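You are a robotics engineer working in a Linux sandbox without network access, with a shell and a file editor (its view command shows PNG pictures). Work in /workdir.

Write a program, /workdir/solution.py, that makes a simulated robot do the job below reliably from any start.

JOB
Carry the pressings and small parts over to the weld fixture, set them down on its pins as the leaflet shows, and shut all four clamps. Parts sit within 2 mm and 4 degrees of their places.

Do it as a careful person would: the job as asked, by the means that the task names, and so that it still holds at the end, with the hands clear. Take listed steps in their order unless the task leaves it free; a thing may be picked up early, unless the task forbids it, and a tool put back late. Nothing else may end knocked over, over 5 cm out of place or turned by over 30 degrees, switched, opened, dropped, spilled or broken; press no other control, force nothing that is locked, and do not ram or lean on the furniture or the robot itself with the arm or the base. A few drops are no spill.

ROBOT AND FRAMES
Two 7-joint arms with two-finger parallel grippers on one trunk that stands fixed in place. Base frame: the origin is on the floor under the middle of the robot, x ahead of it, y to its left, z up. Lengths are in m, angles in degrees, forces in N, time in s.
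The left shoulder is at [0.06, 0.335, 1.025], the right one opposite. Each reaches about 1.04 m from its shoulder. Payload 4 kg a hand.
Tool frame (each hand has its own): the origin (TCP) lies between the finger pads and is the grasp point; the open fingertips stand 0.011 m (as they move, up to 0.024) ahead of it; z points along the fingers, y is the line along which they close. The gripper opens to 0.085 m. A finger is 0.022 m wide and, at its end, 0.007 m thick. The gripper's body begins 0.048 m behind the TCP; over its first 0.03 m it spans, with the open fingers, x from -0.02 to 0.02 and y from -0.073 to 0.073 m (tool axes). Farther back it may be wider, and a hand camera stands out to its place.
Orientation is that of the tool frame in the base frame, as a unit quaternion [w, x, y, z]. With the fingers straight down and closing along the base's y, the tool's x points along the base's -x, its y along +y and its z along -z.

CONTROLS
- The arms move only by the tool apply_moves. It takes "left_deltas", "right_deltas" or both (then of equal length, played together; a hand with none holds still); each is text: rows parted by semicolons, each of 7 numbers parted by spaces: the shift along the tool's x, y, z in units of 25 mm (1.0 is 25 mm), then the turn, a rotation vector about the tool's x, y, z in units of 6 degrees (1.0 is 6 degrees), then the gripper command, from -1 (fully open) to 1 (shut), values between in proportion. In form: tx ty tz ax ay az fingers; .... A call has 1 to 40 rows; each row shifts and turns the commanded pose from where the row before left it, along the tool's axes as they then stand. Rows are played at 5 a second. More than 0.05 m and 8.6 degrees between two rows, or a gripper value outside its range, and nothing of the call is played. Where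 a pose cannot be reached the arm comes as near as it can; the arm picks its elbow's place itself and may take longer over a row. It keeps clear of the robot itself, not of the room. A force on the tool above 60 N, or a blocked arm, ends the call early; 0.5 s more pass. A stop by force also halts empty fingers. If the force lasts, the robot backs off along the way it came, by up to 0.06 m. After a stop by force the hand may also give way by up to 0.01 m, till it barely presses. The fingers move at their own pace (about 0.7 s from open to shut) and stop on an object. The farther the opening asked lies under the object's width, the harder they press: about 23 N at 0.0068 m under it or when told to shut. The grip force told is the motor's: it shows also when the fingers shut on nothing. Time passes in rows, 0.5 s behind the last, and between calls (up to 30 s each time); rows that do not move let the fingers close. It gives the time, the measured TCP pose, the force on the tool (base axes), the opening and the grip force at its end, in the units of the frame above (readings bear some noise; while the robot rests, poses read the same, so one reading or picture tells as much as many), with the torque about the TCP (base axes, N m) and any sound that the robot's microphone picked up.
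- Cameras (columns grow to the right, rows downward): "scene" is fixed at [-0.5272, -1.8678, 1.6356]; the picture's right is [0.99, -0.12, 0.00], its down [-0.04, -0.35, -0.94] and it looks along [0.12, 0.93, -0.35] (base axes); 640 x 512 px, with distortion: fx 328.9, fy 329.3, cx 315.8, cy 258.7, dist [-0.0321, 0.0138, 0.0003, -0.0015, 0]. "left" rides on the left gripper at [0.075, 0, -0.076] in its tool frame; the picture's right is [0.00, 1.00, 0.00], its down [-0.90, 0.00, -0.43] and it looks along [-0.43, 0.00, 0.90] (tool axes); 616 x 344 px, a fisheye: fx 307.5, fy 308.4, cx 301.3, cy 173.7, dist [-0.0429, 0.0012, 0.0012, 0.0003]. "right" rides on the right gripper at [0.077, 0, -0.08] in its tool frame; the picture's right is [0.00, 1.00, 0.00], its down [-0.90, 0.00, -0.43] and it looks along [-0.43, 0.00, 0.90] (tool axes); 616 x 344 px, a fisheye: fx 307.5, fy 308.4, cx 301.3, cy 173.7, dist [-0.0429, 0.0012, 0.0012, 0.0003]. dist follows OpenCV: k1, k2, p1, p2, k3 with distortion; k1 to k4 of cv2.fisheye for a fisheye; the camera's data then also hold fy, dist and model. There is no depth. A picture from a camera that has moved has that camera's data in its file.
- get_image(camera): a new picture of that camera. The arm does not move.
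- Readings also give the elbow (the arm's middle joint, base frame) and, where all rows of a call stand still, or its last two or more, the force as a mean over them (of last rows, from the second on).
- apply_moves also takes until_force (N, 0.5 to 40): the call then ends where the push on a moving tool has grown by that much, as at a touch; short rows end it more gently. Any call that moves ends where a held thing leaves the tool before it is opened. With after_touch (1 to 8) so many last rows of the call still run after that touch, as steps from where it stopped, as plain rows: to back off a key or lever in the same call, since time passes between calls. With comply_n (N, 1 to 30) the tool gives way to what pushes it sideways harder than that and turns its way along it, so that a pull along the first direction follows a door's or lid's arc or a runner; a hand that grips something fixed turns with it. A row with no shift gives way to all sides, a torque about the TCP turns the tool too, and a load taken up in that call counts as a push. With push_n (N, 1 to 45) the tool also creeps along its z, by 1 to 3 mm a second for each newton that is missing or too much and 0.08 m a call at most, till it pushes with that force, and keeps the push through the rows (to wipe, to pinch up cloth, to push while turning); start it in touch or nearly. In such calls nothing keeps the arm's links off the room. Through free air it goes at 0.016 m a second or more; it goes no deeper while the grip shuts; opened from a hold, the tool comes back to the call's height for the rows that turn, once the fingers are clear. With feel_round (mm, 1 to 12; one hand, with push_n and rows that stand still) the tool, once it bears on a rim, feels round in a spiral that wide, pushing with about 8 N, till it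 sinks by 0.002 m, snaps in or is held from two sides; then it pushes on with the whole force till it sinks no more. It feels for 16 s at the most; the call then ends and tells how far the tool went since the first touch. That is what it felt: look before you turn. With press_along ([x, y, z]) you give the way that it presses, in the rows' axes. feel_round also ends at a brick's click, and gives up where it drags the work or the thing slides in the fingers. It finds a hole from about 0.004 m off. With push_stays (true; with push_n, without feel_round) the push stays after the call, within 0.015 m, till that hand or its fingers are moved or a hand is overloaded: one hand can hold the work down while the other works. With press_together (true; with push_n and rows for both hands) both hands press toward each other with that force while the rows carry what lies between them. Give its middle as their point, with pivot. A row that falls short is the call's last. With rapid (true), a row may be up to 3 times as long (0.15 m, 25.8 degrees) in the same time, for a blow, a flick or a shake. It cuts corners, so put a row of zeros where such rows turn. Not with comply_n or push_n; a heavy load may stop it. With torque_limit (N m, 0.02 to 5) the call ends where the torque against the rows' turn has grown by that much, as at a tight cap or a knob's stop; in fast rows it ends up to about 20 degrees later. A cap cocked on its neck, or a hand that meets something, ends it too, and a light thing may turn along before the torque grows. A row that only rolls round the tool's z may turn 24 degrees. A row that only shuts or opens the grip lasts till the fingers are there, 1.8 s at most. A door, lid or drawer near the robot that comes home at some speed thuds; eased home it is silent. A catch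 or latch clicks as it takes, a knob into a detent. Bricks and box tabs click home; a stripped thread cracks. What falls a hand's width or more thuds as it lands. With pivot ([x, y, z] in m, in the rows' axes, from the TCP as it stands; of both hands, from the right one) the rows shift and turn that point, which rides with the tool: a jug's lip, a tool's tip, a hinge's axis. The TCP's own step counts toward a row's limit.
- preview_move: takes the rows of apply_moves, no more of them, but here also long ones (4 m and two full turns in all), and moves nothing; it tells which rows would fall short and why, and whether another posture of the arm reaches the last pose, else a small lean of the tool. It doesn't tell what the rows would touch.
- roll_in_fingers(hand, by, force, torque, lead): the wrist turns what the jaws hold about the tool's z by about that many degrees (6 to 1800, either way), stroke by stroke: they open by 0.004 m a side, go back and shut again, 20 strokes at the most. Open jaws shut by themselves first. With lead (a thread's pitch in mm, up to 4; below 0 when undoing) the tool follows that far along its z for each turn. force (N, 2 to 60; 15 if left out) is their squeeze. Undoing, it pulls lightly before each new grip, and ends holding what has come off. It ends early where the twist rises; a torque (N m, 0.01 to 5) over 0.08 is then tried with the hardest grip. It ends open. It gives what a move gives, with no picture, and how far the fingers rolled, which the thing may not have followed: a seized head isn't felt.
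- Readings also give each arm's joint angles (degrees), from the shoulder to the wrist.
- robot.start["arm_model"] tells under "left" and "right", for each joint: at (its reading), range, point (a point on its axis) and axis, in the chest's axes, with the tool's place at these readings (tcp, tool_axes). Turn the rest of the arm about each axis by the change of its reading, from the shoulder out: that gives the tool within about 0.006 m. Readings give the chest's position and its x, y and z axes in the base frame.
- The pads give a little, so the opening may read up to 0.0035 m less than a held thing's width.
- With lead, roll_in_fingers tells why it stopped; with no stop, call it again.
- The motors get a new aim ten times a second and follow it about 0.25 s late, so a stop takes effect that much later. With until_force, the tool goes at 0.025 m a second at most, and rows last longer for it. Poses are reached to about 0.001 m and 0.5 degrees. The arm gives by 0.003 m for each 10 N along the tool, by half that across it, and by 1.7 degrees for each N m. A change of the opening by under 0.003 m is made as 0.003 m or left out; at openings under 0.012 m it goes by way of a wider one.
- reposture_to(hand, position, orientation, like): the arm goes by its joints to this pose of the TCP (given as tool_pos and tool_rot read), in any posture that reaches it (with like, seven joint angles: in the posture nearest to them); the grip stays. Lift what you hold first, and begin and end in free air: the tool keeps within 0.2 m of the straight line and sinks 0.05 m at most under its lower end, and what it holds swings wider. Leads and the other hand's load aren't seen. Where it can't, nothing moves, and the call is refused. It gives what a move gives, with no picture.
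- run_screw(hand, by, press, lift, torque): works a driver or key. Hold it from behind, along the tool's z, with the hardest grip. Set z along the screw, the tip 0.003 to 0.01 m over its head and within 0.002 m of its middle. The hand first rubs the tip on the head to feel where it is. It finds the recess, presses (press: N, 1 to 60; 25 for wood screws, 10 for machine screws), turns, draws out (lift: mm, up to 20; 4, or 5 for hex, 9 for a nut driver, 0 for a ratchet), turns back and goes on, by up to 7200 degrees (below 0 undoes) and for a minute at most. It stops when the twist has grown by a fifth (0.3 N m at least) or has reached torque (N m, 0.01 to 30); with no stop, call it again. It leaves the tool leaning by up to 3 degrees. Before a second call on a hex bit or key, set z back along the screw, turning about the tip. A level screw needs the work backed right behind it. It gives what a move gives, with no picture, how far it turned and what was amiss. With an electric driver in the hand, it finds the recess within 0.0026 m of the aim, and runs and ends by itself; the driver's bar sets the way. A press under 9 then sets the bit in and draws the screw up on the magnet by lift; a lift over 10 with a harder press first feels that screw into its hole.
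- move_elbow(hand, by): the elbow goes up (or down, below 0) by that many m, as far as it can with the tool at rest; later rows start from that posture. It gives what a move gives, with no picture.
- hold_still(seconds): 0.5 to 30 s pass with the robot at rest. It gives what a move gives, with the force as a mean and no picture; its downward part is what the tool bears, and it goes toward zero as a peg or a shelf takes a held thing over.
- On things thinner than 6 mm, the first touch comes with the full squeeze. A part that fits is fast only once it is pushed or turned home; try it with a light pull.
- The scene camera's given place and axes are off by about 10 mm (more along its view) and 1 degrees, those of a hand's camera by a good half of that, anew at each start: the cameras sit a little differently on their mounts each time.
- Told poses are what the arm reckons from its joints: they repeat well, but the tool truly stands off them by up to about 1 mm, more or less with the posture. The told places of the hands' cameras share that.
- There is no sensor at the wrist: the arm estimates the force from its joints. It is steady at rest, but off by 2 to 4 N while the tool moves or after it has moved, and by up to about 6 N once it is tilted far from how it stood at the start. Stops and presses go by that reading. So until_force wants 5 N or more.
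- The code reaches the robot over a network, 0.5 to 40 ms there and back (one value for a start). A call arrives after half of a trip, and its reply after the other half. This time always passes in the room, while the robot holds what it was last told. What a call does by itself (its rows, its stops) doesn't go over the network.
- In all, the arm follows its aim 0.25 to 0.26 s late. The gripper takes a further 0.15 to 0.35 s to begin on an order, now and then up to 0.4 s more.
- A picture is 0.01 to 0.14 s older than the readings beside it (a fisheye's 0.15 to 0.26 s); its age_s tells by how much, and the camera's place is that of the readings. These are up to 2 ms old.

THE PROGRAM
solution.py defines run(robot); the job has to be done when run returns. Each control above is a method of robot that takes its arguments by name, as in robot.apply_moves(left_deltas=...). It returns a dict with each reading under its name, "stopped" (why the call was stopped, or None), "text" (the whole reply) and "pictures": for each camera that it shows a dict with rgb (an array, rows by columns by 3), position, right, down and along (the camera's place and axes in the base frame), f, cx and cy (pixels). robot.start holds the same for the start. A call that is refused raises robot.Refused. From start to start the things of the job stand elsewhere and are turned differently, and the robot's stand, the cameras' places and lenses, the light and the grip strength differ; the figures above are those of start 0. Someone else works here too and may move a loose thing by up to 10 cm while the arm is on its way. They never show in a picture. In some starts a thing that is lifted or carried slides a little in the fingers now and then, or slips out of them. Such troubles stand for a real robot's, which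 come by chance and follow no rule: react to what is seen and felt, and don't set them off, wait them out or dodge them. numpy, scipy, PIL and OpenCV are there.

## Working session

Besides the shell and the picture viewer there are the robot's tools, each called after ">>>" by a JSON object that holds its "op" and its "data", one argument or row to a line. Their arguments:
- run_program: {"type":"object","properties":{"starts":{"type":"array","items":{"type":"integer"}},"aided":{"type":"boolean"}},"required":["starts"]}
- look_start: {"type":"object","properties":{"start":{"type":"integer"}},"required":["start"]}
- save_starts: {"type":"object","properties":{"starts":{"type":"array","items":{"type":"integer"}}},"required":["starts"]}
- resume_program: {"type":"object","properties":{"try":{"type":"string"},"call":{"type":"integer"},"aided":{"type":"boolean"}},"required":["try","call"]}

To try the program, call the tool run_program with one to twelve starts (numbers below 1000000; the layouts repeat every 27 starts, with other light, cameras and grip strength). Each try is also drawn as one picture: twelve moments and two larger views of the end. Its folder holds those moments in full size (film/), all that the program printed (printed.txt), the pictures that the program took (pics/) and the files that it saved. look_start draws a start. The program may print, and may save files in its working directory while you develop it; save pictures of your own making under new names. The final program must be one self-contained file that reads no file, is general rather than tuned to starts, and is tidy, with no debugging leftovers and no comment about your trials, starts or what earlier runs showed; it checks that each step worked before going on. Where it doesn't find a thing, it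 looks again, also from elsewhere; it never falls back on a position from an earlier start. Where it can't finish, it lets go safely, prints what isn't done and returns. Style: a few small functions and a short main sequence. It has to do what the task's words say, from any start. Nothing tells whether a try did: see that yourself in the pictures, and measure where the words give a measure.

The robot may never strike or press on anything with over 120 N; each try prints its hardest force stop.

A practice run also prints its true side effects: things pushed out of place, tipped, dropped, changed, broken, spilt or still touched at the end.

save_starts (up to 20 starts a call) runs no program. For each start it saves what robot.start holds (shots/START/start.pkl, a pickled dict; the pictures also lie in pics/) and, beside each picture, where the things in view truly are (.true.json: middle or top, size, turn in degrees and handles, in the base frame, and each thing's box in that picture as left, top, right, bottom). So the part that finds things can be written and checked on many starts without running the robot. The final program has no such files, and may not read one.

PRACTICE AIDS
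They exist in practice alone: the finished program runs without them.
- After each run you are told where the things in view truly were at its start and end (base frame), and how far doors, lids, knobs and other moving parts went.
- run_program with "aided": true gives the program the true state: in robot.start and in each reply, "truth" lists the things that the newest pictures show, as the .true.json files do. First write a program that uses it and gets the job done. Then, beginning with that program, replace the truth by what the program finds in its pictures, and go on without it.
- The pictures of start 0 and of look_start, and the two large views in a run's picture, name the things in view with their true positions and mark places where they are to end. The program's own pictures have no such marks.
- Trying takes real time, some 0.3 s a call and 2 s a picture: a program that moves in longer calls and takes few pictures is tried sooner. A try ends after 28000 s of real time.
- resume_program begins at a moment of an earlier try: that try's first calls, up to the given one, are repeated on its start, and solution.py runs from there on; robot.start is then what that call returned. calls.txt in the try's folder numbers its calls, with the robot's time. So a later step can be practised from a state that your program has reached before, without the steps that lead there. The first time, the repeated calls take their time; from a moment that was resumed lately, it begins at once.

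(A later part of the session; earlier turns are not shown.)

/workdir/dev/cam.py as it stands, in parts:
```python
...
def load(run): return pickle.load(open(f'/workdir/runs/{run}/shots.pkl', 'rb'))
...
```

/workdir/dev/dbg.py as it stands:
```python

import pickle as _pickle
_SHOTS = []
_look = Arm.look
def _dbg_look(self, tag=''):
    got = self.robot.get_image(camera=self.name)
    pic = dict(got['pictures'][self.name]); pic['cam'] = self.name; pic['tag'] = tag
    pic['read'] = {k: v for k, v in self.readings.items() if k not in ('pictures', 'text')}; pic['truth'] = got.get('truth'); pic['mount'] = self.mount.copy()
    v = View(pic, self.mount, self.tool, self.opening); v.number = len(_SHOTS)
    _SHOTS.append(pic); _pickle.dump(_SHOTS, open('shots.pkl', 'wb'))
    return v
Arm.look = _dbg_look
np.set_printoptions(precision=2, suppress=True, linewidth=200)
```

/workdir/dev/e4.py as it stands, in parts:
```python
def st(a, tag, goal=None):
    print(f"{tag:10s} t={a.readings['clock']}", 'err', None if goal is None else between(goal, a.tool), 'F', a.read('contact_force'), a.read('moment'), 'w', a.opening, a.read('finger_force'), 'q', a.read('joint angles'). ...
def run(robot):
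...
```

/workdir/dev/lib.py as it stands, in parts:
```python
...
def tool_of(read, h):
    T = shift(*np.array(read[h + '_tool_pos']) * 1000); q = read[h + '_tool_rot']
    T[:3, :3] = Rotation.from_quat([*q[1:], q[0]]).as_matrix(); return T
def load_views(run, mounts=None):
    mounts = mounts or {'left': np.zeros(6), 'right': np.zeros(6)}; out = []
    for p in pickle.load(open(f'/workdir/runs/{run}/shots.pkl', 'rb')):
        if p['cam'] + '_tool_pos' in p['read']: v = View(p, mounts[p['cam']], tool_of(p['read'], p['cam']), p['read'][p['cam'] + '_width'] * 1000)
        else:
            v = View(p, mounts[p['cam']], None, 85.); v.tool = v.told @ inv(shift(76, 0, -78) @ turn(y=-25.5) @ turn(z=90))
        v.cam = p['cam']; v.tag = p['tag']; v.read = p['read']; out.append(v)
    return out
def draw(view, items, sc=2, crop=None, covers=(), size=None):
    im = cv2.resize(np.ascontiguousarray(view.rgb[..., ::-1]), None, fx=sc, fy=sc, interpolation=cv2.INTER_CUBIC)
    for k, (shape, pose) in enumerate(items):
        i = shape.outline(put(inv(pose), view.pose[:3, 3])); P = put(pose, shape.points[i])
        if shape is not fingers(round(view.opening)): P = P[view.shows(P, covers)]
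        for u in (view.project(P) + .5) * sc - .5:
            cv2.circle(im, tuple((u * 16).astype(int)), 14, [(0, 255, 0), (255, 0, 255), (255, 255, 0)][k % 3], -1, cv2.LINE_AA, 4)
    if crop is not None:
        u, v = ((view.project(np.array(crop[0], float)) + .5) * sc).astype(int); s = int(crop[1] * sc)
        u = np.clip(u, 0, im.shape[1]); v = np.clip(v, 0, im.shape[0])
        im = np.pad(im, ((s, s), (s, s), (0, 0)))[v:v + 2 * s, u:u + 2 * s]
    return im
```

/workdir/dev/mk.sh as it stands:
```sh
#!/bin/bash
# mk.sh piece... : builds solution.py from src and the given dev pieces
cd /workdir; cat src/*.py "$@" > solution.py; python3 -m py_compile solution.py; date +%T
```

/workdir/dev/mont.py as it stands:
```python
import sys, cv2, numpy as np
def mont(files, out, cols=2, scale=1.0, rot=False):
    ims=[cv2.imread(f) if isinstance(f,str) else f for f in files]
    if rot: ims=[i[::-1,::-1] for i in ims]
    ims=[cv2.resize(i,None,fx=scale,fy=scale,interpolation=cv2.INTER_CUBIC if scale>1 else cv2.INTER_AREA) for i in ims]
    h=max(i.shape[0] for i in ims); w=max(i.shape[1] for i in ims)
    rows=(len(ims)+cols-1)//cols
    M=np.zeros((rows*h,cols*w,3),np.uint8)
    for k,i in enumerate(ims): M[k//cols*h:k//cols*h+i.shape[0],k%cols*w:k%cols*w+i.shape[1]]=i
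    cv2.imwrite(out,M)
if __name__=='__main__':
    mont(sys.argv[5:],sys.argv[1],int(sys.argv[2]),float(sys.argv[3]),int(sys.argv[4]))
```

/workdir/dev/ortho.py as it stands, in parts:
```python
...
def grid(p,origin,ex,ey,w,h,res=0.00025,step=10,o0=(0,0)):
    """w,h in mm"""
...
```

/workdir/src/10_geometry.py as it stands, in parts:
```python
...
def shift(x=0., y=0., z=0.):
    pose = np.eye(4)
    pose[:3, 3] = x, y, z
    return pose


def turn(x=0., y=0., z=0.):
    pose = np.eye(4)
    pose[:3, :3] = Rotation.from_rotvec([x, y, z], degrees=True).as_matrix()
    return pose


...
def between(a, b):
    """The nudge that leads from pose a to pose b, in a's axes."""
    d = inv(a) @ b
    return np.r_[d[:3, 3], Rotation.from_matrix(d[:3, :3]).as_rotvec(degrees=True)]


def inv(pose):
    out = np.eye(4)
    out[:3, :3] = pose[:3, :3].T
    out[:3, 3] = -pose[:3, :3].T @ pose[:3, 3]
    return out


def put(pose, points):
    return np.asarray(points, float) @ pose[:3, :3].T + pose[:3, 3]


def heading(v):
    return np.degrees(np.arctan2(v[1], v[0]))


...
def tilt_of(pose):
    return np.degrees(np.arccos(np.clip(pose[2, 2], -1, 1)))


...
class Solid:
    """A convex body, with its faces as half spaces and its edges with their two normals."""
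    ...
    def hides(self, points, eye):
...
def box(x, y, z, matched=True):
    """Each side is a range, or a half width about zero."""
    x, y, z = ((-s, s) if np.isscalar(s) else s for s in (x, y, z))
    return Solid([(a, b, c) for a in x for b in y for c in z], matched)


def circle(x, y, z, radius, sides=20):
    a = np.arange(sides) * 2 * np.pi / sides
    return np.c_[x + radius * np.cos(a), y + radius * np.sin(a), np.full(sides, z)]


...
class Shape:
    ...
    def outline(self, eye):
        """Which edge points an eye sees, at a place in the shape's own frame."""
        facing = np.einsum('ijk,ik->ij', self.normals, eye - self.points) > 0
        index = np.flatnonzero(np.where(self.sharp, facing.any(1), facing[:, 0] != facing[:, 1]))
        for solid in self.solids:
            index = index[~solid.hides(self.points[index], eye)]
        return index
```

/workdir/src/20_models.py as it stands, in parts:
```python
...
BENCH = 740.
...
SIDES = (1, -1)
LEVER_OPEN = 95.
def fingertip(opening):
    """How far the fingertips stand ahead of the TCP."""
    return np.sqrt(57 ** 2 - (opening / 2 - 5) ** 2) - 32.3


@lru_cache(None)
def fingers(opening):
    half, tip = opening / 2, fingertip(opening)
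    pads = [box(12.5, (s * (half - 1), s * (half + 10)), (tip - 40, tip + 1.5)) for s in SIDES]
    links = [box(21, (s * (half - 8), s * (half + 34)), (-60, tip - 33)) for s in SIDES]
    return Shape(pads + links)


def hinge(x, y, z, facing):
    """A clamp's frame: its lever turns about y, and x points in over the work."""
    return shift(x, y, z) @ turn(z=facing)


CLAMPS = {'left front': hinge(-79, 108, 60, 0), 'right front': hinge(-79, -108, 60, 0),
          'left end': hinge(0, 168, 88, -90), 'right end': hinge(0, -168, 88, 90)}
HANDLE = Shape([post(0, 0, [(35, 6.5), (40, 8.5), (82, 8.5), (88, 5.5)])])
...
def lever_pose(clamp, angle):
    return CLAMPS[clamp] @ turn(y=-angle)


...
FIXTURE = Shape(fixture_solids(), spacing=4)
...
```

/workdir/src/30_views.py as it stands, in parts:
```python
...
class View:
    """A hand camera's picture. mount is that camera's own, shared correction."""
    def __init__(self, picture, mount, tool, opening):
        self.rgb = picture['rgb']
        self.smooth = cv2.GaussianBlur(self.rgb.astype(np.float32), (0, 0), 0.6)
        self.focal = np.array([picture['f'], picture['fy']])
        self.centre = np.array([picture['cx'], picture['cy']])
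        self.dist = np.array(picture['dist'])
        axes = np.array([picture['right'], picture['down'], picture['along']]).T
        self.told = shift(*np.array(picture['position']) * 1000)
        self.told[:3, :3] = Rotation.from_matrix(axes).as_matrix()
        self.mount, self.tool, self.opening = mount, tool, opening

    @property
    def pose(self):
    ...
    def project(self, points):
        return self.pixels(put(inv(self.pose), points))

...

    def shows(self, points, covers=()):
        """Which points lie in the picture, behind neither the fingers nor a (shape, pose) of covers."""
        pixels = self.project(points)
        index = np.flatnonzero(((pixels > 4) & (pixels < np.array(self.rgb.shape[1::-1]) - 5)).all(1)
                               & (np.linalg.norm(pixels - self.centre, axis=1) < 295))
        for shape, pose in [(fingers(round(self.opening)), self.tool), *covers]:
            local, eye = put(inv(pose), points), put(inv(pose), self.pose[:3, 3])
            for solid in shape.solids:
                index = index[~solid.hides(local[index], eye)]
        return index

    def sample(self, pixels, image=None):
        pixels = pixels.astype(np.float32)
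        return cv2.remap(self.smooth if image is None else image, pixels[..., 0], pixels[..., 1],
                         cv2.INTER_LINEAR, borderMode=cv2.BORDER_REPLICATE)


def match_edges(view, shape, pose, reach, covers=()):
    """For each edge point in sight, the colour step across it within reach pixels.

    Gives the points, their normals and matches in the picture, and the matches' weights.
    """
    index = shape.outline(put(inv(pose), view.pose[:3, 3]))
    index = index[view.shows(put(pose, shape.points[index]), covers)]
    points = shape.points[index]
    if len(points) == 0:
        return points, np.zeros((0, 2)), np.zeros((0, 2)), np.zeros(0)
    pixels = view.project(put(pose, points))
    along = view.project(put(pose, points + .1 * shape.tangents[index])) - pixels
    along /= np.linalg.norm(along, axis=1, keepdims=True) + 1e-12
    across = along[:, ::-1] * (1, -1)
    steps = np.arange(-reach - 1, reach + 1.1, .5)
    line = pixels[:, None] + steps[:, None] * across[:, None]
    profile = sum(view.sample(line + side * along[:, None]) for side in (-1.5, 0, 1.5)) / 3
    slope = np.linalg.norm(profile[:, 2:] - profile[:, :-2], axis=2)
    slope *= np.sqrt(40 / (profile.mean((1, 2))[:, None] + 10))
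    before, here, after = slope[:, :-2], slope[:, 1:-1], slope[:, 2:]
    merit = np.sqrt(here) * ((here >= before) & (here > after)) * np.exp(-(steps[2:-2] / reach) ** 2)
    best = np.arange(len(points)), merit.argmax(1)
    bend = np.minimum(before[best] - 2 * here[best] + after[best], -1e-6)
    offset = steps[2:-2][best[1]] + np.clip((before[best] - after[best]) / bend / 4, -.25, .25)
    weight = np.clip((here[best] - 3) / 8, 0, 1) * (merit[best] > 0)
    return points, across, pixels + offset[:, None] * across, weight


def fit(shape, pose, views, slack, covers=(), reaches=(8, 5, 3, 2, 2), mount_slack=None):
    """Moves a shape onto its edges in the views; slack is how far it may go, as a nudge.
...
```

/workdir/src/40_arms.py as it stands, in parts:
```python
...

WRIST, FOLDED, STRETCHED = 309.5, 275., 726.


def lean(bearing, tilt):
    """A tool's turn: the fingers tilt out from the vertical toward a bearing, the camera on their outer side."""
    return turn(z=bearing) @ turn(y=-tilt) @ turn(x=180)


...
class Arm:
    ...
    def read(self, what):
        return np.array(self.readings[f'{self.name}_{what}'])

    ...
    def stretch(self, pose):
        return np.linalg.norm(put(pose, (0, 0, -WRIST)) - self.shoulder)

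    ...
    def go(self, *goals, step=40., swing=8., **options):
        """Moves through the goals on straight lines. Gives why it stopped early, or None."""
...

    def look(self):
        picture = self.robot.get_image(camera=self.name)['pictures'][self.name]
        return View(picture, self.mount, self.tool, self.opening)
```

View /tmp/m.png

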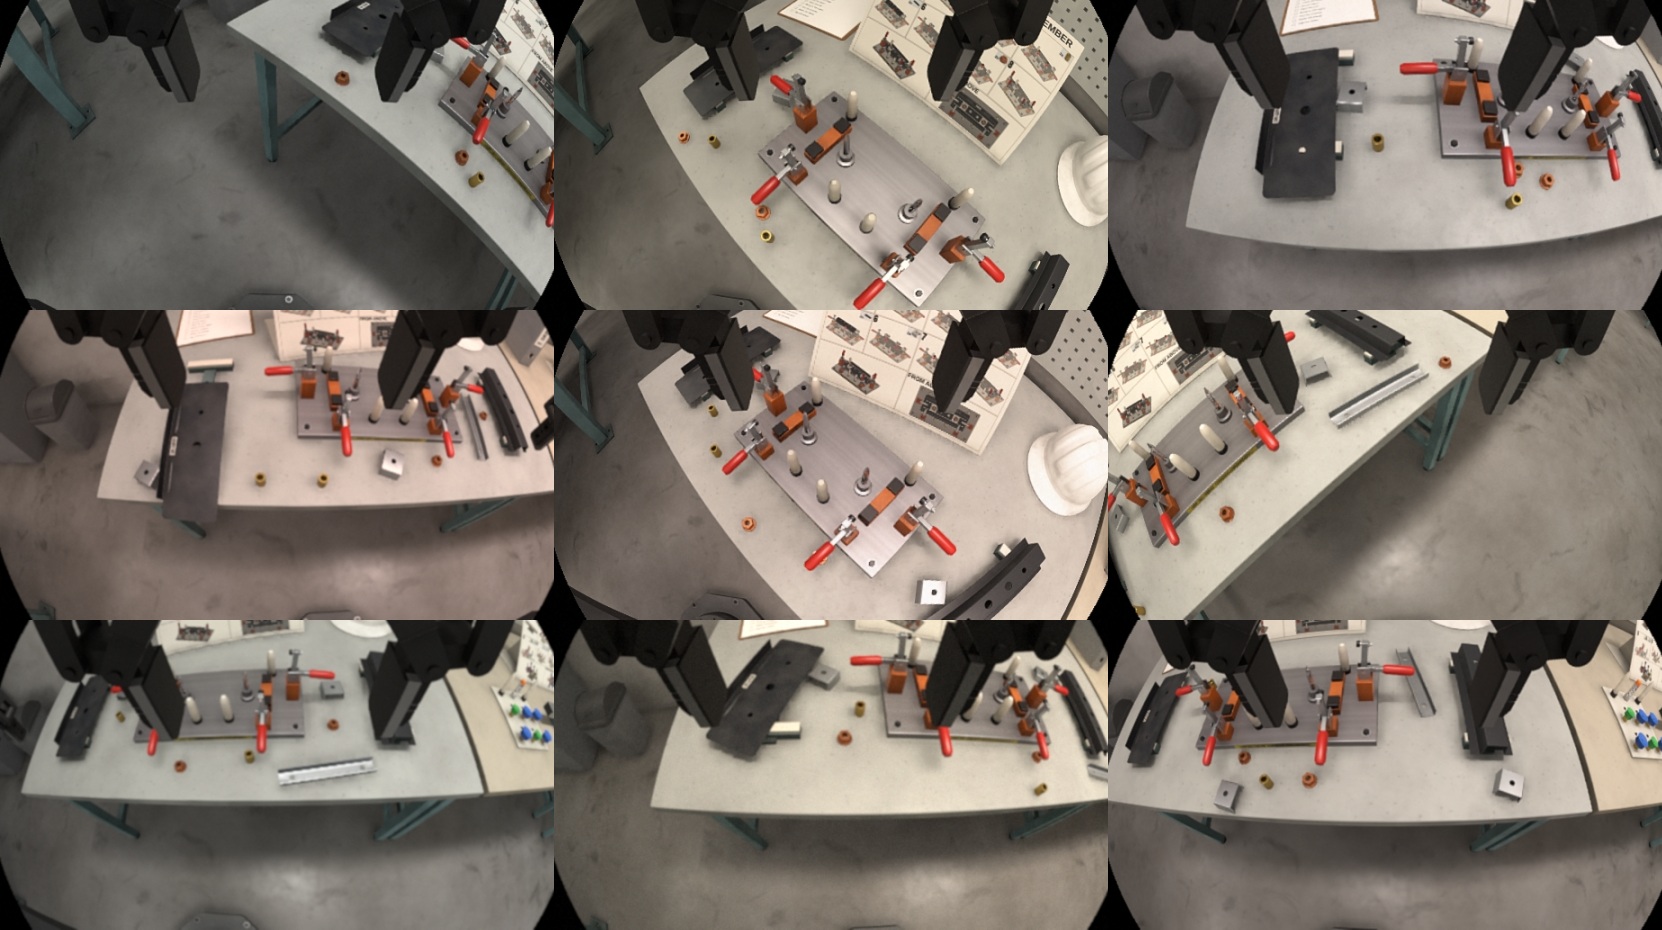

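```bash
cd /workdir; python3 - <<'E'
s=open('src/30_views.py').read()
s=s.replace("""        self.mount, self.tool, self.opening = mount, tool, opening
""","""        self.mount, self.tool, self.opening = mount, tool, opening
        self.clear = self.mask_of_fingers()
""")
old=s[s.index("    def shows(self"):s.index("    def sample(self")]
new='''    def mask_of_fingers(self):
        mask = np.zeros(self.rgb.shape[:2], np.uint8)
        cv2.circle(mask, tuple(self.centre.astype(int)), 295, 1, -1)
        mask[:3] = mask[-3:] = 0
        for solid in fingers(round(self.opening)):
            cv2.fillConvexPoly(mask, cv2.convexHull(self.project(put(self.tool, solid.points)).round().astype(np.int32)), 0)
        return mask

    def shows(self, points, covers=()):
        """Which points lie in the picture, behind neither the fingers nor one of the solids in covers."""
        index = np.flatnonzero(self.sample(self.project(points)[None], self.clear)[0])
        for solid in covers:
            index = index[~solid.hides(points[index], self.pose[:3, 3])]
        return index

'''
s=s.replace(old,new)
s=s.replace("""    index = index[view.shows(put(pose, shape.points[index]), covers)]
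""","""    index = index[view.shows(put(pose, shape.points[index]), covers)] if len(index) else index
""")
s+='''

class Ground:
    """The directions of the views' edges, mapped onto level planes over a rectangle of a frame."""

    def __init__(self, views, frame, half, cell):
        self.views, self.frame, self.cell, self.fields = views, frame, cell, {}
        self.grid = np.stack(np.meshgrid(*(np.arange(-h, h + 1, cell) for h in half), indexing='ij'), -1)

    def field(self, z):
        if z not in self.fields:
            points = put(self.frame, np.dstack([self.grid, np.full(self.grid.shape[:2], z)]))
            total, count = 0, .05
            for view in self.views:
                pixels = view.project(points)
                flat = np.log(view.sample(pixels) + 20)
                d = cv2.Sobel(flat, -1, 0, 1) + 1j * cv2.Sobel(flat, -1, 1, 0)
                d = np.dstack([(d * d).sum(2).real, (d * d).sum(2).imag, (np.abs(d) ** 2).sum(2)])
                d = cv2.GaussianBlur(d, (0, 0), .7)
                sight = view.pose[:3, 3] - points
                near = (300 * sight[..., 2] / (sight ** 2).sum(2)) ** 2 * view.sample(pixels, view.clear)
                total = total + near * (d[..., 0] + 1j * d[..., 1]) / (d[..., 2] + .25)
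                count = count + near
            self.fields[z] = np.pad(total / count, 80).astype(np.complex64)
        return self.fields[z]

    def scores(self, points, normals):
        total, (rows, columns) = np.zeros(self.grid.shape[:2], np.complex64), self.grid.shape[:2]
        for (x, y, z), normal in zip(points, normals):
            i, j = 80 + round(x / self.cell), 80 + round(y / self.cell)
            total += self.field(round(z / 2 / self.cell) * 2 * self.cell)[i:i + rows, j:j + columns] * np.complex64(normal)
        return total.real / len(points)

    def search(self, shape, lie, yaws, count, apart):
        """The poses at which the shape, turned from its lie, best explains the edges."""
        index = shape.outline(put(inv(lie), (0, 0, 5000)))
        index = index[np.abs(shape.tangents[index] @ lie[2, :3]) < .5]
        index = index[::len(index) // 90 + 1]
        best, best_yaw = np.full(self.grid.shape[:2], -1.), np.zeros(self.grid.shape[:2])
        for yaw in yaws:
            pose = turn(z=yaw) @ lie
            tangents = shape.tangents[index] @ pose[:2, :3].T
            score = self.scores(put(pose, shape.points[index]), -(tangents[:, 0] - 1j * tangents[:, 1]) ** 2)
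            best_yaw[score > best], best = yaw, np.maximum(score, best)
        found = []
        for _ in range(count):
            at = np.unravel_index(best.argmax(), best.shape)
            found.append((best[at], self.frame @ shift(*self.grid[at]) @ turn(z=best_yaw[at]) @ lie))
            best[np.linalg.norm(self.grid - self.grid[at], axis=2) < apart] = -1
        return found
'''
open('src/30_views.py','w').write(s)
s=open('src/20_models.py').read()
s=s.replace("    return Shape(pads + links)","    return pads + links")
open('src/20_models.py','w').write(s)
s=open('dev/lib.py').read()
s=s.replace("        if shape is not fingers(round(view.opening)): P = P[view.shows(P, covers)]","        if len(P): P = P[view.shows(P, covers)]")
s=s.replace("            v = View(p, mounts[p['cam']], None, 85.); v.tool = v.told @ inv(shift(76, 0, -78) @ turn(y=-25.5) @ turn(z=90))","            v = View(p, mounts[p['cam']], np.eye(4), 85.); v.tool = v.told @ inv(shift(76, 0, -78) @ turn(y=-25.5) @ turn(z=90)); v.clear = v.mask_of_fingers()")
s+='''
def truth(s):
    th = {}
    for f in glob.glob(f'/workdir/shots/{s % 27}/pics/*.true.json'):
        for t in json.load(open(f))['things']: th[(t['name'], tuple(t['centre']))] = t
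    L = {t['name']: np.array(t['pivot']) * 1000 for t in th.values() if 'lever' in t['name']}
    a, b = L['left front clamp lever'], L['right front clamp lever']
    yaw = round((heading(a - b) - 90) / 45) * 45
    F = shift(*((a + b) / 2)[:2], 740) @ turn(z=yaw) @ shift(x=79)
    parts = []
    for t in th.values():
        k = {'black cross member': 'cross member', 'black floor pressing': 'floor pressing', 'coppered weld nut': 'weld nut', 'gold crush tube': 'crush tube', 'silver reinforcement channel': 'channel', 'silver seat bracket': 'seat bracket'}.get(t['name'])
        if k: parts.append((k, shift(*np.array(t['centre']) * 1000) @ turn(z=t['yaw'] + 90) @ shift(x=-6.1 * (k == 'floor pressing'), z=-t['size'][2] * 500)))
    return F, parts
def start_views(s):
    d = pickle.load(open(f'/workdir/shots/{s}/start.pkl', 'rb'))
    return [View(d['pictures'][h], np.zeros(6), tool_of(d, h), 85.) for h in ('left', 'right')]
'''
open('dev/lib.py','w').write(s)
E
cat > /tmp/a.py <<'E'
import sys,time; sys.path.insert(0,'dev')
from lib import *
np.set_printoptions(precision=1,suppress=True,linewidth=200)
for s in range(29):
    V=start_views(s); F,_=truth(s); t=time.time()
    g=Ground(V,shift(600,0,740),(400,850),4)
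    c=g.search(FIXTURE,np.eye(4),np.arange(-90,91,2.5),2,40)
    out=f'{s} {c[0][0]:.2f} {c[1][0]:.2f} {between(F,c[0][1])[[0,1,5]]}'
    for v in V:
        T,q=fit(FIXTURE,c[0][1],[v],[3,3,0,0,0,1],reaches=(12,10,8,6,5,4,3,2,2),mount_slack=[6,6,10,.7,.7,.7]); out+=f' | {q:.2f} {v.mount}'
    print(out,round(time.time()-t,1))
E
python3 /tmp/a.py
```

```text
0 0.15 0.15 [-43.  236.   87.5] | 0.15 [ 8.2  3.4 -1.5  1.  -1.8 -0.3] | 0.22 [ 3.1 -6.1 33.   0.6  2.1  1.9] 2.6
1 0.25 0.16 [-3.  4.  0.] | 0.69 [-1.9 -1.8 -7.9  0.2  0.4  0.5] | 0.70 [  2.3  -0.2 -12.7   0.1  -0.1  -0.3] 2.7
2 0.19 0.17 [5. 2. 0.] | 0.69 [ 2.2  3.5  4.4  0.3  0.3 -0.2] | 0.75 [ 0.2  3.2 12.3 -0.3 -0.5 -0.1] 2.6
3 0.22 0.15 [ 2.3 -1.4  0. ] | 0.75 [-0.5  1.4 -6.9  0.  -0.3 -0.1] | 0.76 [  0.4  -0.3 -12.3  -0.1   0.    0.2] 1.6
4 0.18 0.16 [  5. -10.   0.] | 0.78 [-2.7  5.3 15.1 -0.2  0.1 -0.4] | 0.82 [-3.8  2.4  4.5 -0.  -0.3  0.2] 1.7
5 0.16 0.15 [ 9. -6.  0.] | 0.79 [-7.4  9.3  6.5 -0.1 -0.6 -0.3] | 0.65 [-0.9  1.6  2.6 -0.1 -0.2  0. ] 1.6
6 0.23 0.15 [-3.   0.  -2.5] | 0.74 [ 1.   0.3 -3.8  0.4 -0.7  0.6] | 0.74 [ 4.6  1.6 -0.  -0.1 -0.2  0.4] 1.7
7 0.20 0.17 [-7. -8.  0.] | 0.77 [-3.1  3.9 12.9  0.1  0.  -0.3] | 0.75 [-6.1 -3.7 -5.5 -0.1 -0.1  0.3] 1.7
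8 0.22 0.15 [ 1. -2.  0.] | 0.81 [  5.2   1.7 -12.    0.4   0.1  -0.2] | 0.78 [-2.  -0.7  9.7 -0.2  0.2  0.5] 1.6
9 0.16 0.16 [ 1. -6.  0.] | 0.81 [-1.   4.5  1.6  0.6  0.5 -0.1] | 0.73 [-2.9 -0.   4.7  0.  -0.1 -0. ] 1.6
10 0.16 0.16 [ -39. -252.    5.] | 0.27 [26.3 -5.4 -7.9  0.2 -1.8 -0.6] | 0.16 [-6.9  2.4  3.4  0.2  0.9  1.2] 1.9
11 0.22 0.16 [ 1. -2.  0.] | 0.66 [-0.9  3.1  5.5 -0.1  0.1 -0.2] | 0.83 [-3.5 -2.9 -1.8  0.1 -0.   0.2] 1.6
12 0.20 0.15 [-7.   2.   2.5] | 0.77 [-1.7 -7.4  7.8  0.1 -0.3 -0.5] | 0.76 [-1.7  1.5 -3.4  0.4  0.  -0.9] 1.7
13 0.21 0.15 [-11.   6.   0.] | 0.72 [ 4.6 -3.9  2.  -0.2  0.3 -0.2] | 0.67 [-0.1 -1.7  6.9 -0.6 -0.3  0.1] 1.6
14 0.22 0.15 [ 1. -2. -5.] | 0.74 [ 4.9  4.  11.1  0.2 -0.3  1.1] | 0.77 [ 3.7 -0.5  6.8 -0.6 -0.7  1.2] 1.7
15 0.18 0.17 [-199.    38.    -2.5] | 0.15 [-23.6   3.7  20.    0.1   0.7   1.2] | 0.13 [ -4.2  -1.6 -12.8   0.2   0.2   0.8] 1.8
16 0.31 0.16 [ 4.8 -3.2  0. ] | 0.43 [-6.  -0.1 -5.5 -0.4 -0.2 -0. ] | 0.79 [-1.4  2.  -4.3  0.2  0.  -0.1] 1.7
17 0.23 0.18 [ 2.3 -5.7  0. ] | 0.77 [-3.6  5.1  7.2  0.7 -0.1 -0. ] | 0.77 [-0.9  4.1 -0.4 -0.2 -0.5  0. ] 1.9
18 0.19 0.17 [-15.   2.   0.] | 0.72 [ 0.  -1.  -8.2  0.4  0.6  0.2] | 0.68 [-0.4 -3.1 -7.7 -0.4 -0.2  0. ] 1.8
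19 0.25 0.15 [-3. -6.  0.] | 0.74 [-0.2  0.7 -3.8  0.3  0.1 -0.2] | 0.82 [-0.1  1.4  1.1 -0.1 -0.1 -0. ] 1.7
20 0.15 0.15 [-79.  338.    2.5] | 0.10 [ 7.9 -3.8 14.9 -1.3 -1.  -0.5] | 0.15 [ 6.2 -6.2 22.9 -0.7  0.7  0.2] 1.6
21 0.25 0.17 [-3.  6.  0.] | 0.78 [ 3.7  0.   8.6 -0.1 -0.  -0.4] | 0.71 [ 0.1  1.  -0.6  0.  -0.5 -0.2] 1.6
22 0.24 0.15 [ 4.4 -4.9  0. ] | 0.65 [-2.7  2.4  7.4  0.2 -0.1 -0.3] | 0.78 [-4.6  2.3 -4.3 -0.   0.3  0.3] 2.1
23 0.17 0.17 [ -3. -10.   0.] | 0.71 [-9.6  6.   7.1  0.7 -0.4  0.1] | 0.67 [-2.4 -1.7  3.  -0.5  0.2  0.3] 2.0
24 0.19 0.14 [-7.  4.  0.] | 0.80 [ 4.3 -5.  -6.7  0.8  0.1  0.2] | 0.72 [ 2.2 -2.2  2.6 -0.6  0.  -0. ] 2.1
25 0.16 0.15 [-3.  2.  0.] | 0.80 [-1.2 -1.  10.9  1.1 -0.2 -0. ] | 0.79 [ 0.2  0.1  1.1 -0.2  0.1  0.1] 2.0
26 0.25 0.15 [-3.  2.  0.] | 0.70 [ 4.5  1.6  0.4  0.6 -0.2 -0.5] | 0.79 [ 1.6  2.   2.7  0.2  0.1 -0.1] 1.6
27 0.26 0.15 [-7.  4.  0.] | 0.69 [ 2.  -2.5  2.9 -0.1  0.3  0.2] | 0.78 [-2.7 -1.5 -4.8 -0.3  0.1  0.2] 1.5
28 0.28 0.15 [ 5. -4.  0.] | 0.81 [-3.7  5.1 14.6  0.  -0.1 -0.2] | 0.68 [ 3.2  5.1 10.8  0.4 -0.3 -0.3] 1.9
```

```bash
cd /workdir; python3 - <<'E'
s=open('src/30_views.py').read()
s=s[:s.index("class Ground:")]+'''def warmth(rgb):
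    """Near 1 for red, orange, copper and gold, 0 for grey under any tint."""
    return np.clip(((rgb[..., 0] - rgb[..., 2]) / (rgb[..., 0] + 15.) - .25) * 3, 0, 1)


def warm_patches(flat):
    return cv2.GaussianBlur(warmth(flat), (0, 0), 1.5)


def edge_directions(flat):
    """A complex number for each cell: its size is the edge's clarity, its angle twice the edge's normal."""
    flat = np.log(flat + 20)
    d = cv2.Sobel(flat, -1, 0, 1) + 1j * cv2.Sobel(flat, -1, 1, 0)
    doubled = (d * d).sum(2)
    d = cv2.GaussianBlur(np.dstack([doubled.real, doubled.imag, (np.abs(d) ** 2).sum(2)]), (0, 0), .7)
    return (d[..., 0] + 1j * d[..., 1]) / (d[..., 2] + .25)


class Ground:
    """A feature of the views, mapped onto level planes over a rectangle about a frame."""

    def __init__(self, views, feature, frame, half, cell):
        self.views, self.feature, self.frame, self.cell, self.fields = views, feature, frame, cell, {}
        self.grid = np.stack(np.meshgrid(*(np.arange(-h, h + 1, cell) for h in half), indexing='ij'), -1)

    def field(self, z):
        if z not in self.fields:
            points = put(self.frame, np.dstack([self.grid, np.full(self.grid.shape[:2], z)]))
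            total, count = 0, .05
            for view in self.views:
                pixels, sight = view.project(points), view.pose[:3, 3] - points
                near = (300 * sight[..., 2] / (sight ** 2).sum(2)) ** 2 * view.sample(pixels, view.clear)
                total, count = total + near * self.feature(view.sample(pixels)), count + near
            self.fields[z] = np.pad(total / count, 80).astype(np.complex64)
        return self.fields[z]

    def scores(self, points, marks):
        total, (rows, columns) = np.zeros(self.grid.shape[:2], np.complex64), self.grid.shape[:2]
        for (x, y, z), mark in zip(points, marks):
            i, j = 80 + round(x / self.cell), 80 + round(y / self.cell)
            total += self.field(round(z / 2 / self.cell) * 2 * self.cell)[i:i + rows, j:j + columns] * np.complex64(mark)
        return total.real / len(points)

    def search(self, template, yaws, count, apart):
        """The best level poses of a template, which gives its points and their marks for a turn."""
        best, best_yaw = np.full(self.grid.shape[:2], -1.), np.zeros(self.grid.shape[:2])
        for yaw in yaws:
            score = self.scores(*template(turn(z=yaw)))
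            best_yaw[score > best], best = yaw, np.maximum(score, best)
        found = []
        for _ in range(count):
            at = np.unravel_index(best.argmax(), best.shape)
            found.append(self.frame @ shift(*self.grid[at]) @ turn(z=best_yaw[at]))
            best[np.linalg.norm(self.grid - self.grid[at], axis=2) < apart] = -1
        return found


def edge_template(shape, lie):
    index = shape.outline(put(inv(lie), (0, 0, 5000)))
    index = index[np.abs(shape.tangents[index] @ lie[2, :3]) < .5]
    index = index[np.linspace(0, len(index) - 1, min(len(index), 90)).astype(int)]

    def template(spin):
        x, y = (spin @ lie)[:2, :3] @ shape.tangents[index].T
        return put(spin @ lie, shape.points[index]), -(x - 1j * y) ** 2
    return template


def paint_template(spin):
    """The fixture's red handles and orange blocks."""
    handles = [put(lever_pose(clamp, LEVER_OPEN), (0, 0, r)) for clamp in CLAMPS for r in (42, 55, 68, 80)]
    blocks = [(x, s * y, z) for s in SIDES for x, y, z in ((-10, 112, 32), (10, 112, 32), (0, 168, 45), (-79, 108, 30))]
    return put(spin, handles + blocks), np.ones(len(handles + blocks))
'''
open('src/30_views.py','w').write(s)
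s=open('src/20_models.py').read()
s=s.replace("""def hinge(""","""@lru_cache(None)
def hand_balls(opening):
    \"\"\"The hand, its camera and the wrist as balls (x, y, z, radius) in the tool frame.\"\"\"
    half, tip = opening / 2, fingertip(opening)
    balls = [(x, s * (half + 3.5), tip - back, 3.5) for s in SIDES for x in (-7.5, 0, 7.5) for back in (3, 9, 15, 22, 29)]
    balls += [(x, s * (half + y), tip - back, r) for s in SIDES
              for x, y, back, r in ((0, 7, 22, 6), (-5, 10, 34, 8), (5, 10, 34, 8), (0, 15, 46, 14))]
    balls += [(x, s * y, z, r) for s in SIDES for x, y, z, r in (
        (-9, half / 2 + 8, tip - 56, 11), (9, half / 2 + 8, tip - 56, 11), (0, half / 2 + 33, tip - 60, 14),
        (0, half / 4 + 44, -60, 19), (0, 22, -68, 22), (0, 40, -85, 25))]
    balls += [(0, 0, z, r) for z, r in ((-105, 42), (-145, 48), (-190, 48), (-240, 50), (-300, 55))]
    return np.array(balls + [(80, 0, -92, 28), (55, 0, -115, 25)])


def hinge(""")
s+='''RACKS = [box(100, (322, 452), (0, 24), False), box(100, (-433, -337), (0, 30), False)]
LEAFLET = Solid([(x, y, z) for x, z in ((135, 0), (335, 275), (400, 0)) for y in (-260, 260)], False)
'''
open('src/20_models.py','w').write(s)
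s=open('src/40_arms.py').read()
s=s.replace("""    def look(self):
""","""    def park(self):
        \"\"\"Draws the hand back beside the robot and gives the arm its plain posture.\"\"\"
        pose = shift(280, 540 * self.side, 1060) @ lean(42 * self.side, 20)
        self.readings.update(self.robot.reposture_to(
            hand=self.name, position=list(pose[:3, 3] / 1000), like=[-42, 0, 0, 110, 0, 50, 0],
            orientation=list(np.roll(Rotation.from_matrix(pose[:3, :3]).as_quat(), 1))))

    def viewpoint(self, target, distance, swing=0., roll=0., least_tilt=25):
        \"\"\"The most upright tool pose in reach from which the camera faces a target.\"\"\"
        for tilt in range(least_tilt, 76, 5):
            pose = lean(heading(target - self.shoulder) + swing, tilt) @ turn(z=roll)
            pose[:3, 3] = target - put(pose @ CAMERA, (0, 0, distance))
            if FOLDED + 40 < self.stretch(pose) < STRETCHED - 20:
                return pose
        return None

    def look(self):
        self.readings.update(self.robot.hold_still(seconds=.5))
""")
s=s.replace("WRIST, FOLDED, STRETCHED = 309.5, 275., 726.\n","WRIST, FOLDED, STRETCHED = 309.5, 275., 726.\nCAMERA = shift(76, 0, -78) @ turn(y=-25.5)\n")
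open('src/40_arms.py','w').write(s)
s=open('dev/dbg.py').read()
s=s.replace("    got = self.robot","    self.readings.update(self.robot.hold_still(seconds=.5))\n    got = self.robot")
open('dev/dbg.py','w').write(s)
E
cat > /tmp/a.py <<'E'
import sys,time; sys.path.insert(0,'dev')
from lib import *
np.set_printoptions(precision=1,suppress=True,linewidth=200)
for s in range(29):
    V=start_views(s); F,_=truth(s); t=time.time()
    c=Ground(V,warm_patches,shift(550,0,740),(450,850),4).search(paint_template,np.arange(-90,91,2.5),1,40)
    out=f'{s} {between(F,c[0])[[0,1,5]]}'
    for v in V:
        T,q=fit(FIXTURE,c[0],[v],[3,3,0,0,0,1],reaches=(12,10,8,6,5,4,3,2,2),mount_slack=[6,6,10,.7,.7,.7]); out+=f' {q:.2f}'
    print(out,end=' | ')
E
python3 /tmp/a.py
cat > dev/e5.py <<'E'
import time
def run(robot):
    t0 = time.time()
    rd = dict(robot.start); arms = [Arm(robot, n, rd) for n in ('left', 'right')]
    first = [View(robot.start['pictures'][a.name], a.mount, a.tool, a.opening) for a in arms]
    FX = Ground(first, warm_patches, shift(550, 0, BENCH), (450, 850), 4).search(paint_template, np.arange(-90, 91, 2.5), 1, 40)[0]
    for a in arms: a.park()
    print('parked', rd['clock'], round(time.time() - t0))
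    spots = [put(FX, (x, y, 10)) for x, y in ((-130, 430), (50, 450), (60, 230), (-130, 220), (-130, 0), (-130, -220), (60, -230), (50, -450), (-130, -430))]
    for a, v0 in zip(arms, first):
        V = [v0]; c = put(FX, (0, 0, 40))
        other = arms[a is arms[0]]
        for swing, roll, d in ((0, 0, 290), (-40, -35, 270), (40, 35, 270)):
            P = a.viewpoint(c, d, swing, roll, 35); a.go(P); V.append(a.look('cal'))
            print(a.name, 'cal', P[:3, 3].round(), tilt_of(P).round(), np.abs(between(P, a.tool)).max().round(1), a.read('joint angles').round())
        T, q = fit(FIXTURE, FX, V, [5, 5, 0, 0, 0, 2], reaches=(12, 10, 8, 6, 5, 4, 3, 2, 2), mount_slack=[6, 6, 10, .7, .7, .7]); print(a.name, T[:3, 3], heading(T[:3, 0]), q, a.mount)
        for s in spots[::a.side]:
            if np.linalg.norm(s - a.shoulder) < np.linalg.norm(s - other.shoulder):
                P = a.viewpoint(s, 290); a.go(P); a.look('survey')
                print(a.name, 'survey', P[:3, 3].round(), tilt_of(P).round(), np.abs(between(P, a.tool)).max().round(1), a.read('joint angles').round())
        a.park()
        print('done', rd['clock'], round(time.time() - t0))
E
dev/mk.sh dev/dbg.py dev/e5.py
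```

```text
0 [  1. -12.   0.] 0.34 0.71 | 1 [-3.  0.  0.] 0.70 0.70 | 2 [5. 2. 0.] 0.69 0.75 | 3 [5.1 1.4 0. ] 0.75 0.76 | 4 [ 5. -6.  0.] 0.78 0.82 | 5 [1. 2. 0.] 0.79 0.65 | 6 [1. 4. 0.] 0.75 0.73 | 7 [-7. -4.  0.] 0.77 0.75 | 8 [ 1. -2.  0.] 0.81 0.78 | 9 [ 5. -6.  0.] 0.81 0.73 | 10 [9. 4. 0.] 0.73 0.79 | 11 [5. 2. 0.] 0.66 0.83 | 12 [1. 2. 0.] 0.78 0.76 | 13 [-7.  2.  0.] 0.72 0.67 | 14 [ 1. -2.  0.] 0.76 0.78 | 15 [  5. -10.   0.] 0.83 0.83 | 16 [ 4.8 -3.2  0. ] 0.43 0.79 | 17 [2.3 0.  0. ] 0.77 0.77 | 18 [-11.   2.   0.] 0.72 0.68 | 19 [-3. -6.  0.] 0.74 0.82 | 20 [1. 2. 0.] 0.78 0.79 | 21 [1. 6. 0.] 0.78 0.70 | 22 [-1.2 -4.9  0. ] 0.64 0.78 | 23 [ 1. -6.  0.] 0.71 0.67 | 24 [5. 0. 0.] 0.81 0.72 | 25 [ 5.  -6.  -2.5] 0.81 0.78 | 26 [ 1. -2.  0.] 0.70 0.79 | 27 [-3.  4.  0.] 0.69 0.78 | 28 [ 5. -4.  0.] 0.81 0.68 | 03:03:10
```

```bash
cd /workdir && ls && ls src dev runs && wc -l src/*.py dev/*.py && cat src/10_geometry.py
```

```text
__pycache__
dev
pics
runs
shots
solution.py
src
start0
dev:
ba.py
base.py
cam.py
dbg.py
e1.py
e2.py
e3.py
e4.py
e5.py
he0.npy
lib.py
mk.sh
mont.py
ortho.py
shapefit.py

runs:
002_start1
004_start0
005_start0
006_start0
007_start0

src:
10_geometry.py
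20_models.py
30_views.py
40_arms.py
  128 src/10_geometry.py
   90 src/20_models.py
  196 src/30_views.py
   86 src/40_arms.py
   36 dev/ba.py
   67 dev/base.py
   30 dev/cam.py
   14 dev/dbg.py
   18 dev/e1.py
   25 dev/e2.py
   34 dev/e3.py
   41 dev/e4.py
   22 dev/e5.py
   45 dev/lib.py
   12 dev/mont.py
   19 dev/ortho.py
   44 dev/shapefit.py
  907 total
from functools import lru_cache

import cv2
import numpy as np
from scipy.spatial import ConvexHull
from scipy.spatial.transform import Rotation


# ---------------------------------------------------------------- poses (4 x 4, mm and degrees)

def shift(x=0., y=0., z=0.):
    pose = np.eye(4)
    pose[:3, 3] = x, y, z
    return pose


def turn(x=0., y=0., z=0.):
    pose = np.eye(4)
    pose[:3, :3] = Rotation.from_rotvec([x, y, z], degrees=True).as_matrix()
    return pose


def nudge(v):
    """The pose of a shift v[:3] and a rotation vector v[3:]."""
    return shift(*v[:3]) @ turn(*v[3:])


def between(a, b):
    """The nudge that leads from pose a to pose b, in a's axes."""
    d = inv(a) @ b
    return np.r_[d[:3, 3], Rotation.from_matrix(d[:3, :3]).as_rotvec(degrees=True)]


def inv(pose):
    out = np.eye(4)
    out[:3, :3] = pose[:3, :3].T
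    out[:3, 3] = -pose[:3, :3].T @ pose[:3, 3]
    return out


def put(pose, points):
    return np.asarray(points, float) @ pose[:3, :3].T + pose[:3, 3]


def heading(v):
    return np.degrees(np.arctan2(v[1], v[0]))


def wrap(angle, period=360.):
    return (angle + period / 2) % period - period / 2


def tilt_of(pose):
    return np.degrees(np.arccos(np.clip(pose[2, 2], -1, 1)))


# ---------------------------------------------------------------- shapes

class Solid:
    """A convex body, with its faces as half spaces and its edges with their two normals."""

    def __init__(self, points, matched=True):
        self.points, self.matched = np.array(points, float), matched
        hull = ConvexHull(self.points)
        self.planes = np.unique(hull.equations.round(6), axis=0)
        self.edges = np.array([
            [*self.points[np.delete(hull.simplices[i], k)], hull.equations[i, :3], hull.equations[j, :3]]
            for i in range(len(hull.simplices)) for k, j in enumerate(hull.neighbors[i])
            if i < j and hull.equations[i, :3] @ hull.equations[j, :3] < 0.9999])

    def at(self, pose):
        return Solid(put(pose, self.points), self.matched)

    def gap(self, points):
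        """At most the distance of each point from the body; below zero inside it."""
        return (points @ self.planes[:, :3].T + self.planes[:, 3]).max(-1)

    def hides(self, points, eye):
        depth = points @ self.planes[:, :3].T + self.planes[:, 3] + 0.3
        rate = (eye - points) @ self.planes[:, :3].T
        cross = -depth / np.where(np.abs(rate) < 1e-9, 1e-9, rate)
        enter = np.where(rate <= -1e-9, cross, 0).max(1)
        leave = np.where(rate > -1e-9, cross, 1).min(1)
        return np.maximum(enter, 0) < np.minimum(leave, 1)


def box(x, y, z, matched=True):
    """Each side is a range, or a half width about zero."""
    x, y, z = ((-s, s) if np.isscalar(s) else s for s in (x, y, z))
    return Solid([(a, b, c) for a in x for b in y for c in z], matched)


def circle(x, y, z, radius, sides=20):
    a = np.arange(sides) * 2 * np.pi / sides
    return np.c_[x + radius * np.cos(a), y + radius * np.sin(a), np.full(sides, z)]


def post(x, y, levels, sides=20, matched=True):
    """An upright round body through (height, radius) levels."""
    return Solid(np.vstack([circle(x, y, z, r, sides) for z, r in levels]), matched)


def rim(points, up=1.):
    """The edges of a hole or a mark in a level face."""
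    return np.array([[a, b, (0, 0, up), (0, 0, up / 2)] for a, b in zip(points, np.roll(points, 1, 0))])


class Shape:
    def __init__(self, solids, rims=(), spacing=3.):
        self.solids = solids
        edges = np.vstack([s.edges for s in solids if s.matched] + list(rims))
        length = np.linalg.norm(edges[:, 1] - edges[:, 0], axis=1)
        count = np.ceil(length / spacing).astype(int)
        along = np.concatenate([(np.arange(n) + .5) / n for n in count])[:, None]
        edges = np.repeat(edges, count, 0)
        points = edges[:, 0] + along * (edges[:, 1] - edges[:, 0])
        self.points, self.normals = points, edges[:, 2:]
        self.tangents = (edges[:, 1] - edges[:, 0]) / np.repeat(length, count)[:, None]
        self.sharp = (edges[:, 2] * edges[:, 3]).sum(1) < 0.7
        self.corners = np.vstack([s.points for s in solids])

    def outline(self, eye):
        """Which edge points an eye sees, at a place in the shape's own frame."""
        facing = np.einsum('ijk,ik->ij', self.normals, eye - self.points) > 0
        index = np.flatnonzero(np.where(self.sharp, facing.any(1), facing[:, 0] != facing[:, 1]))
        for solid in self.solids:
            index = index[~solid.hides(self.points[index], eye)]
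        return index
```

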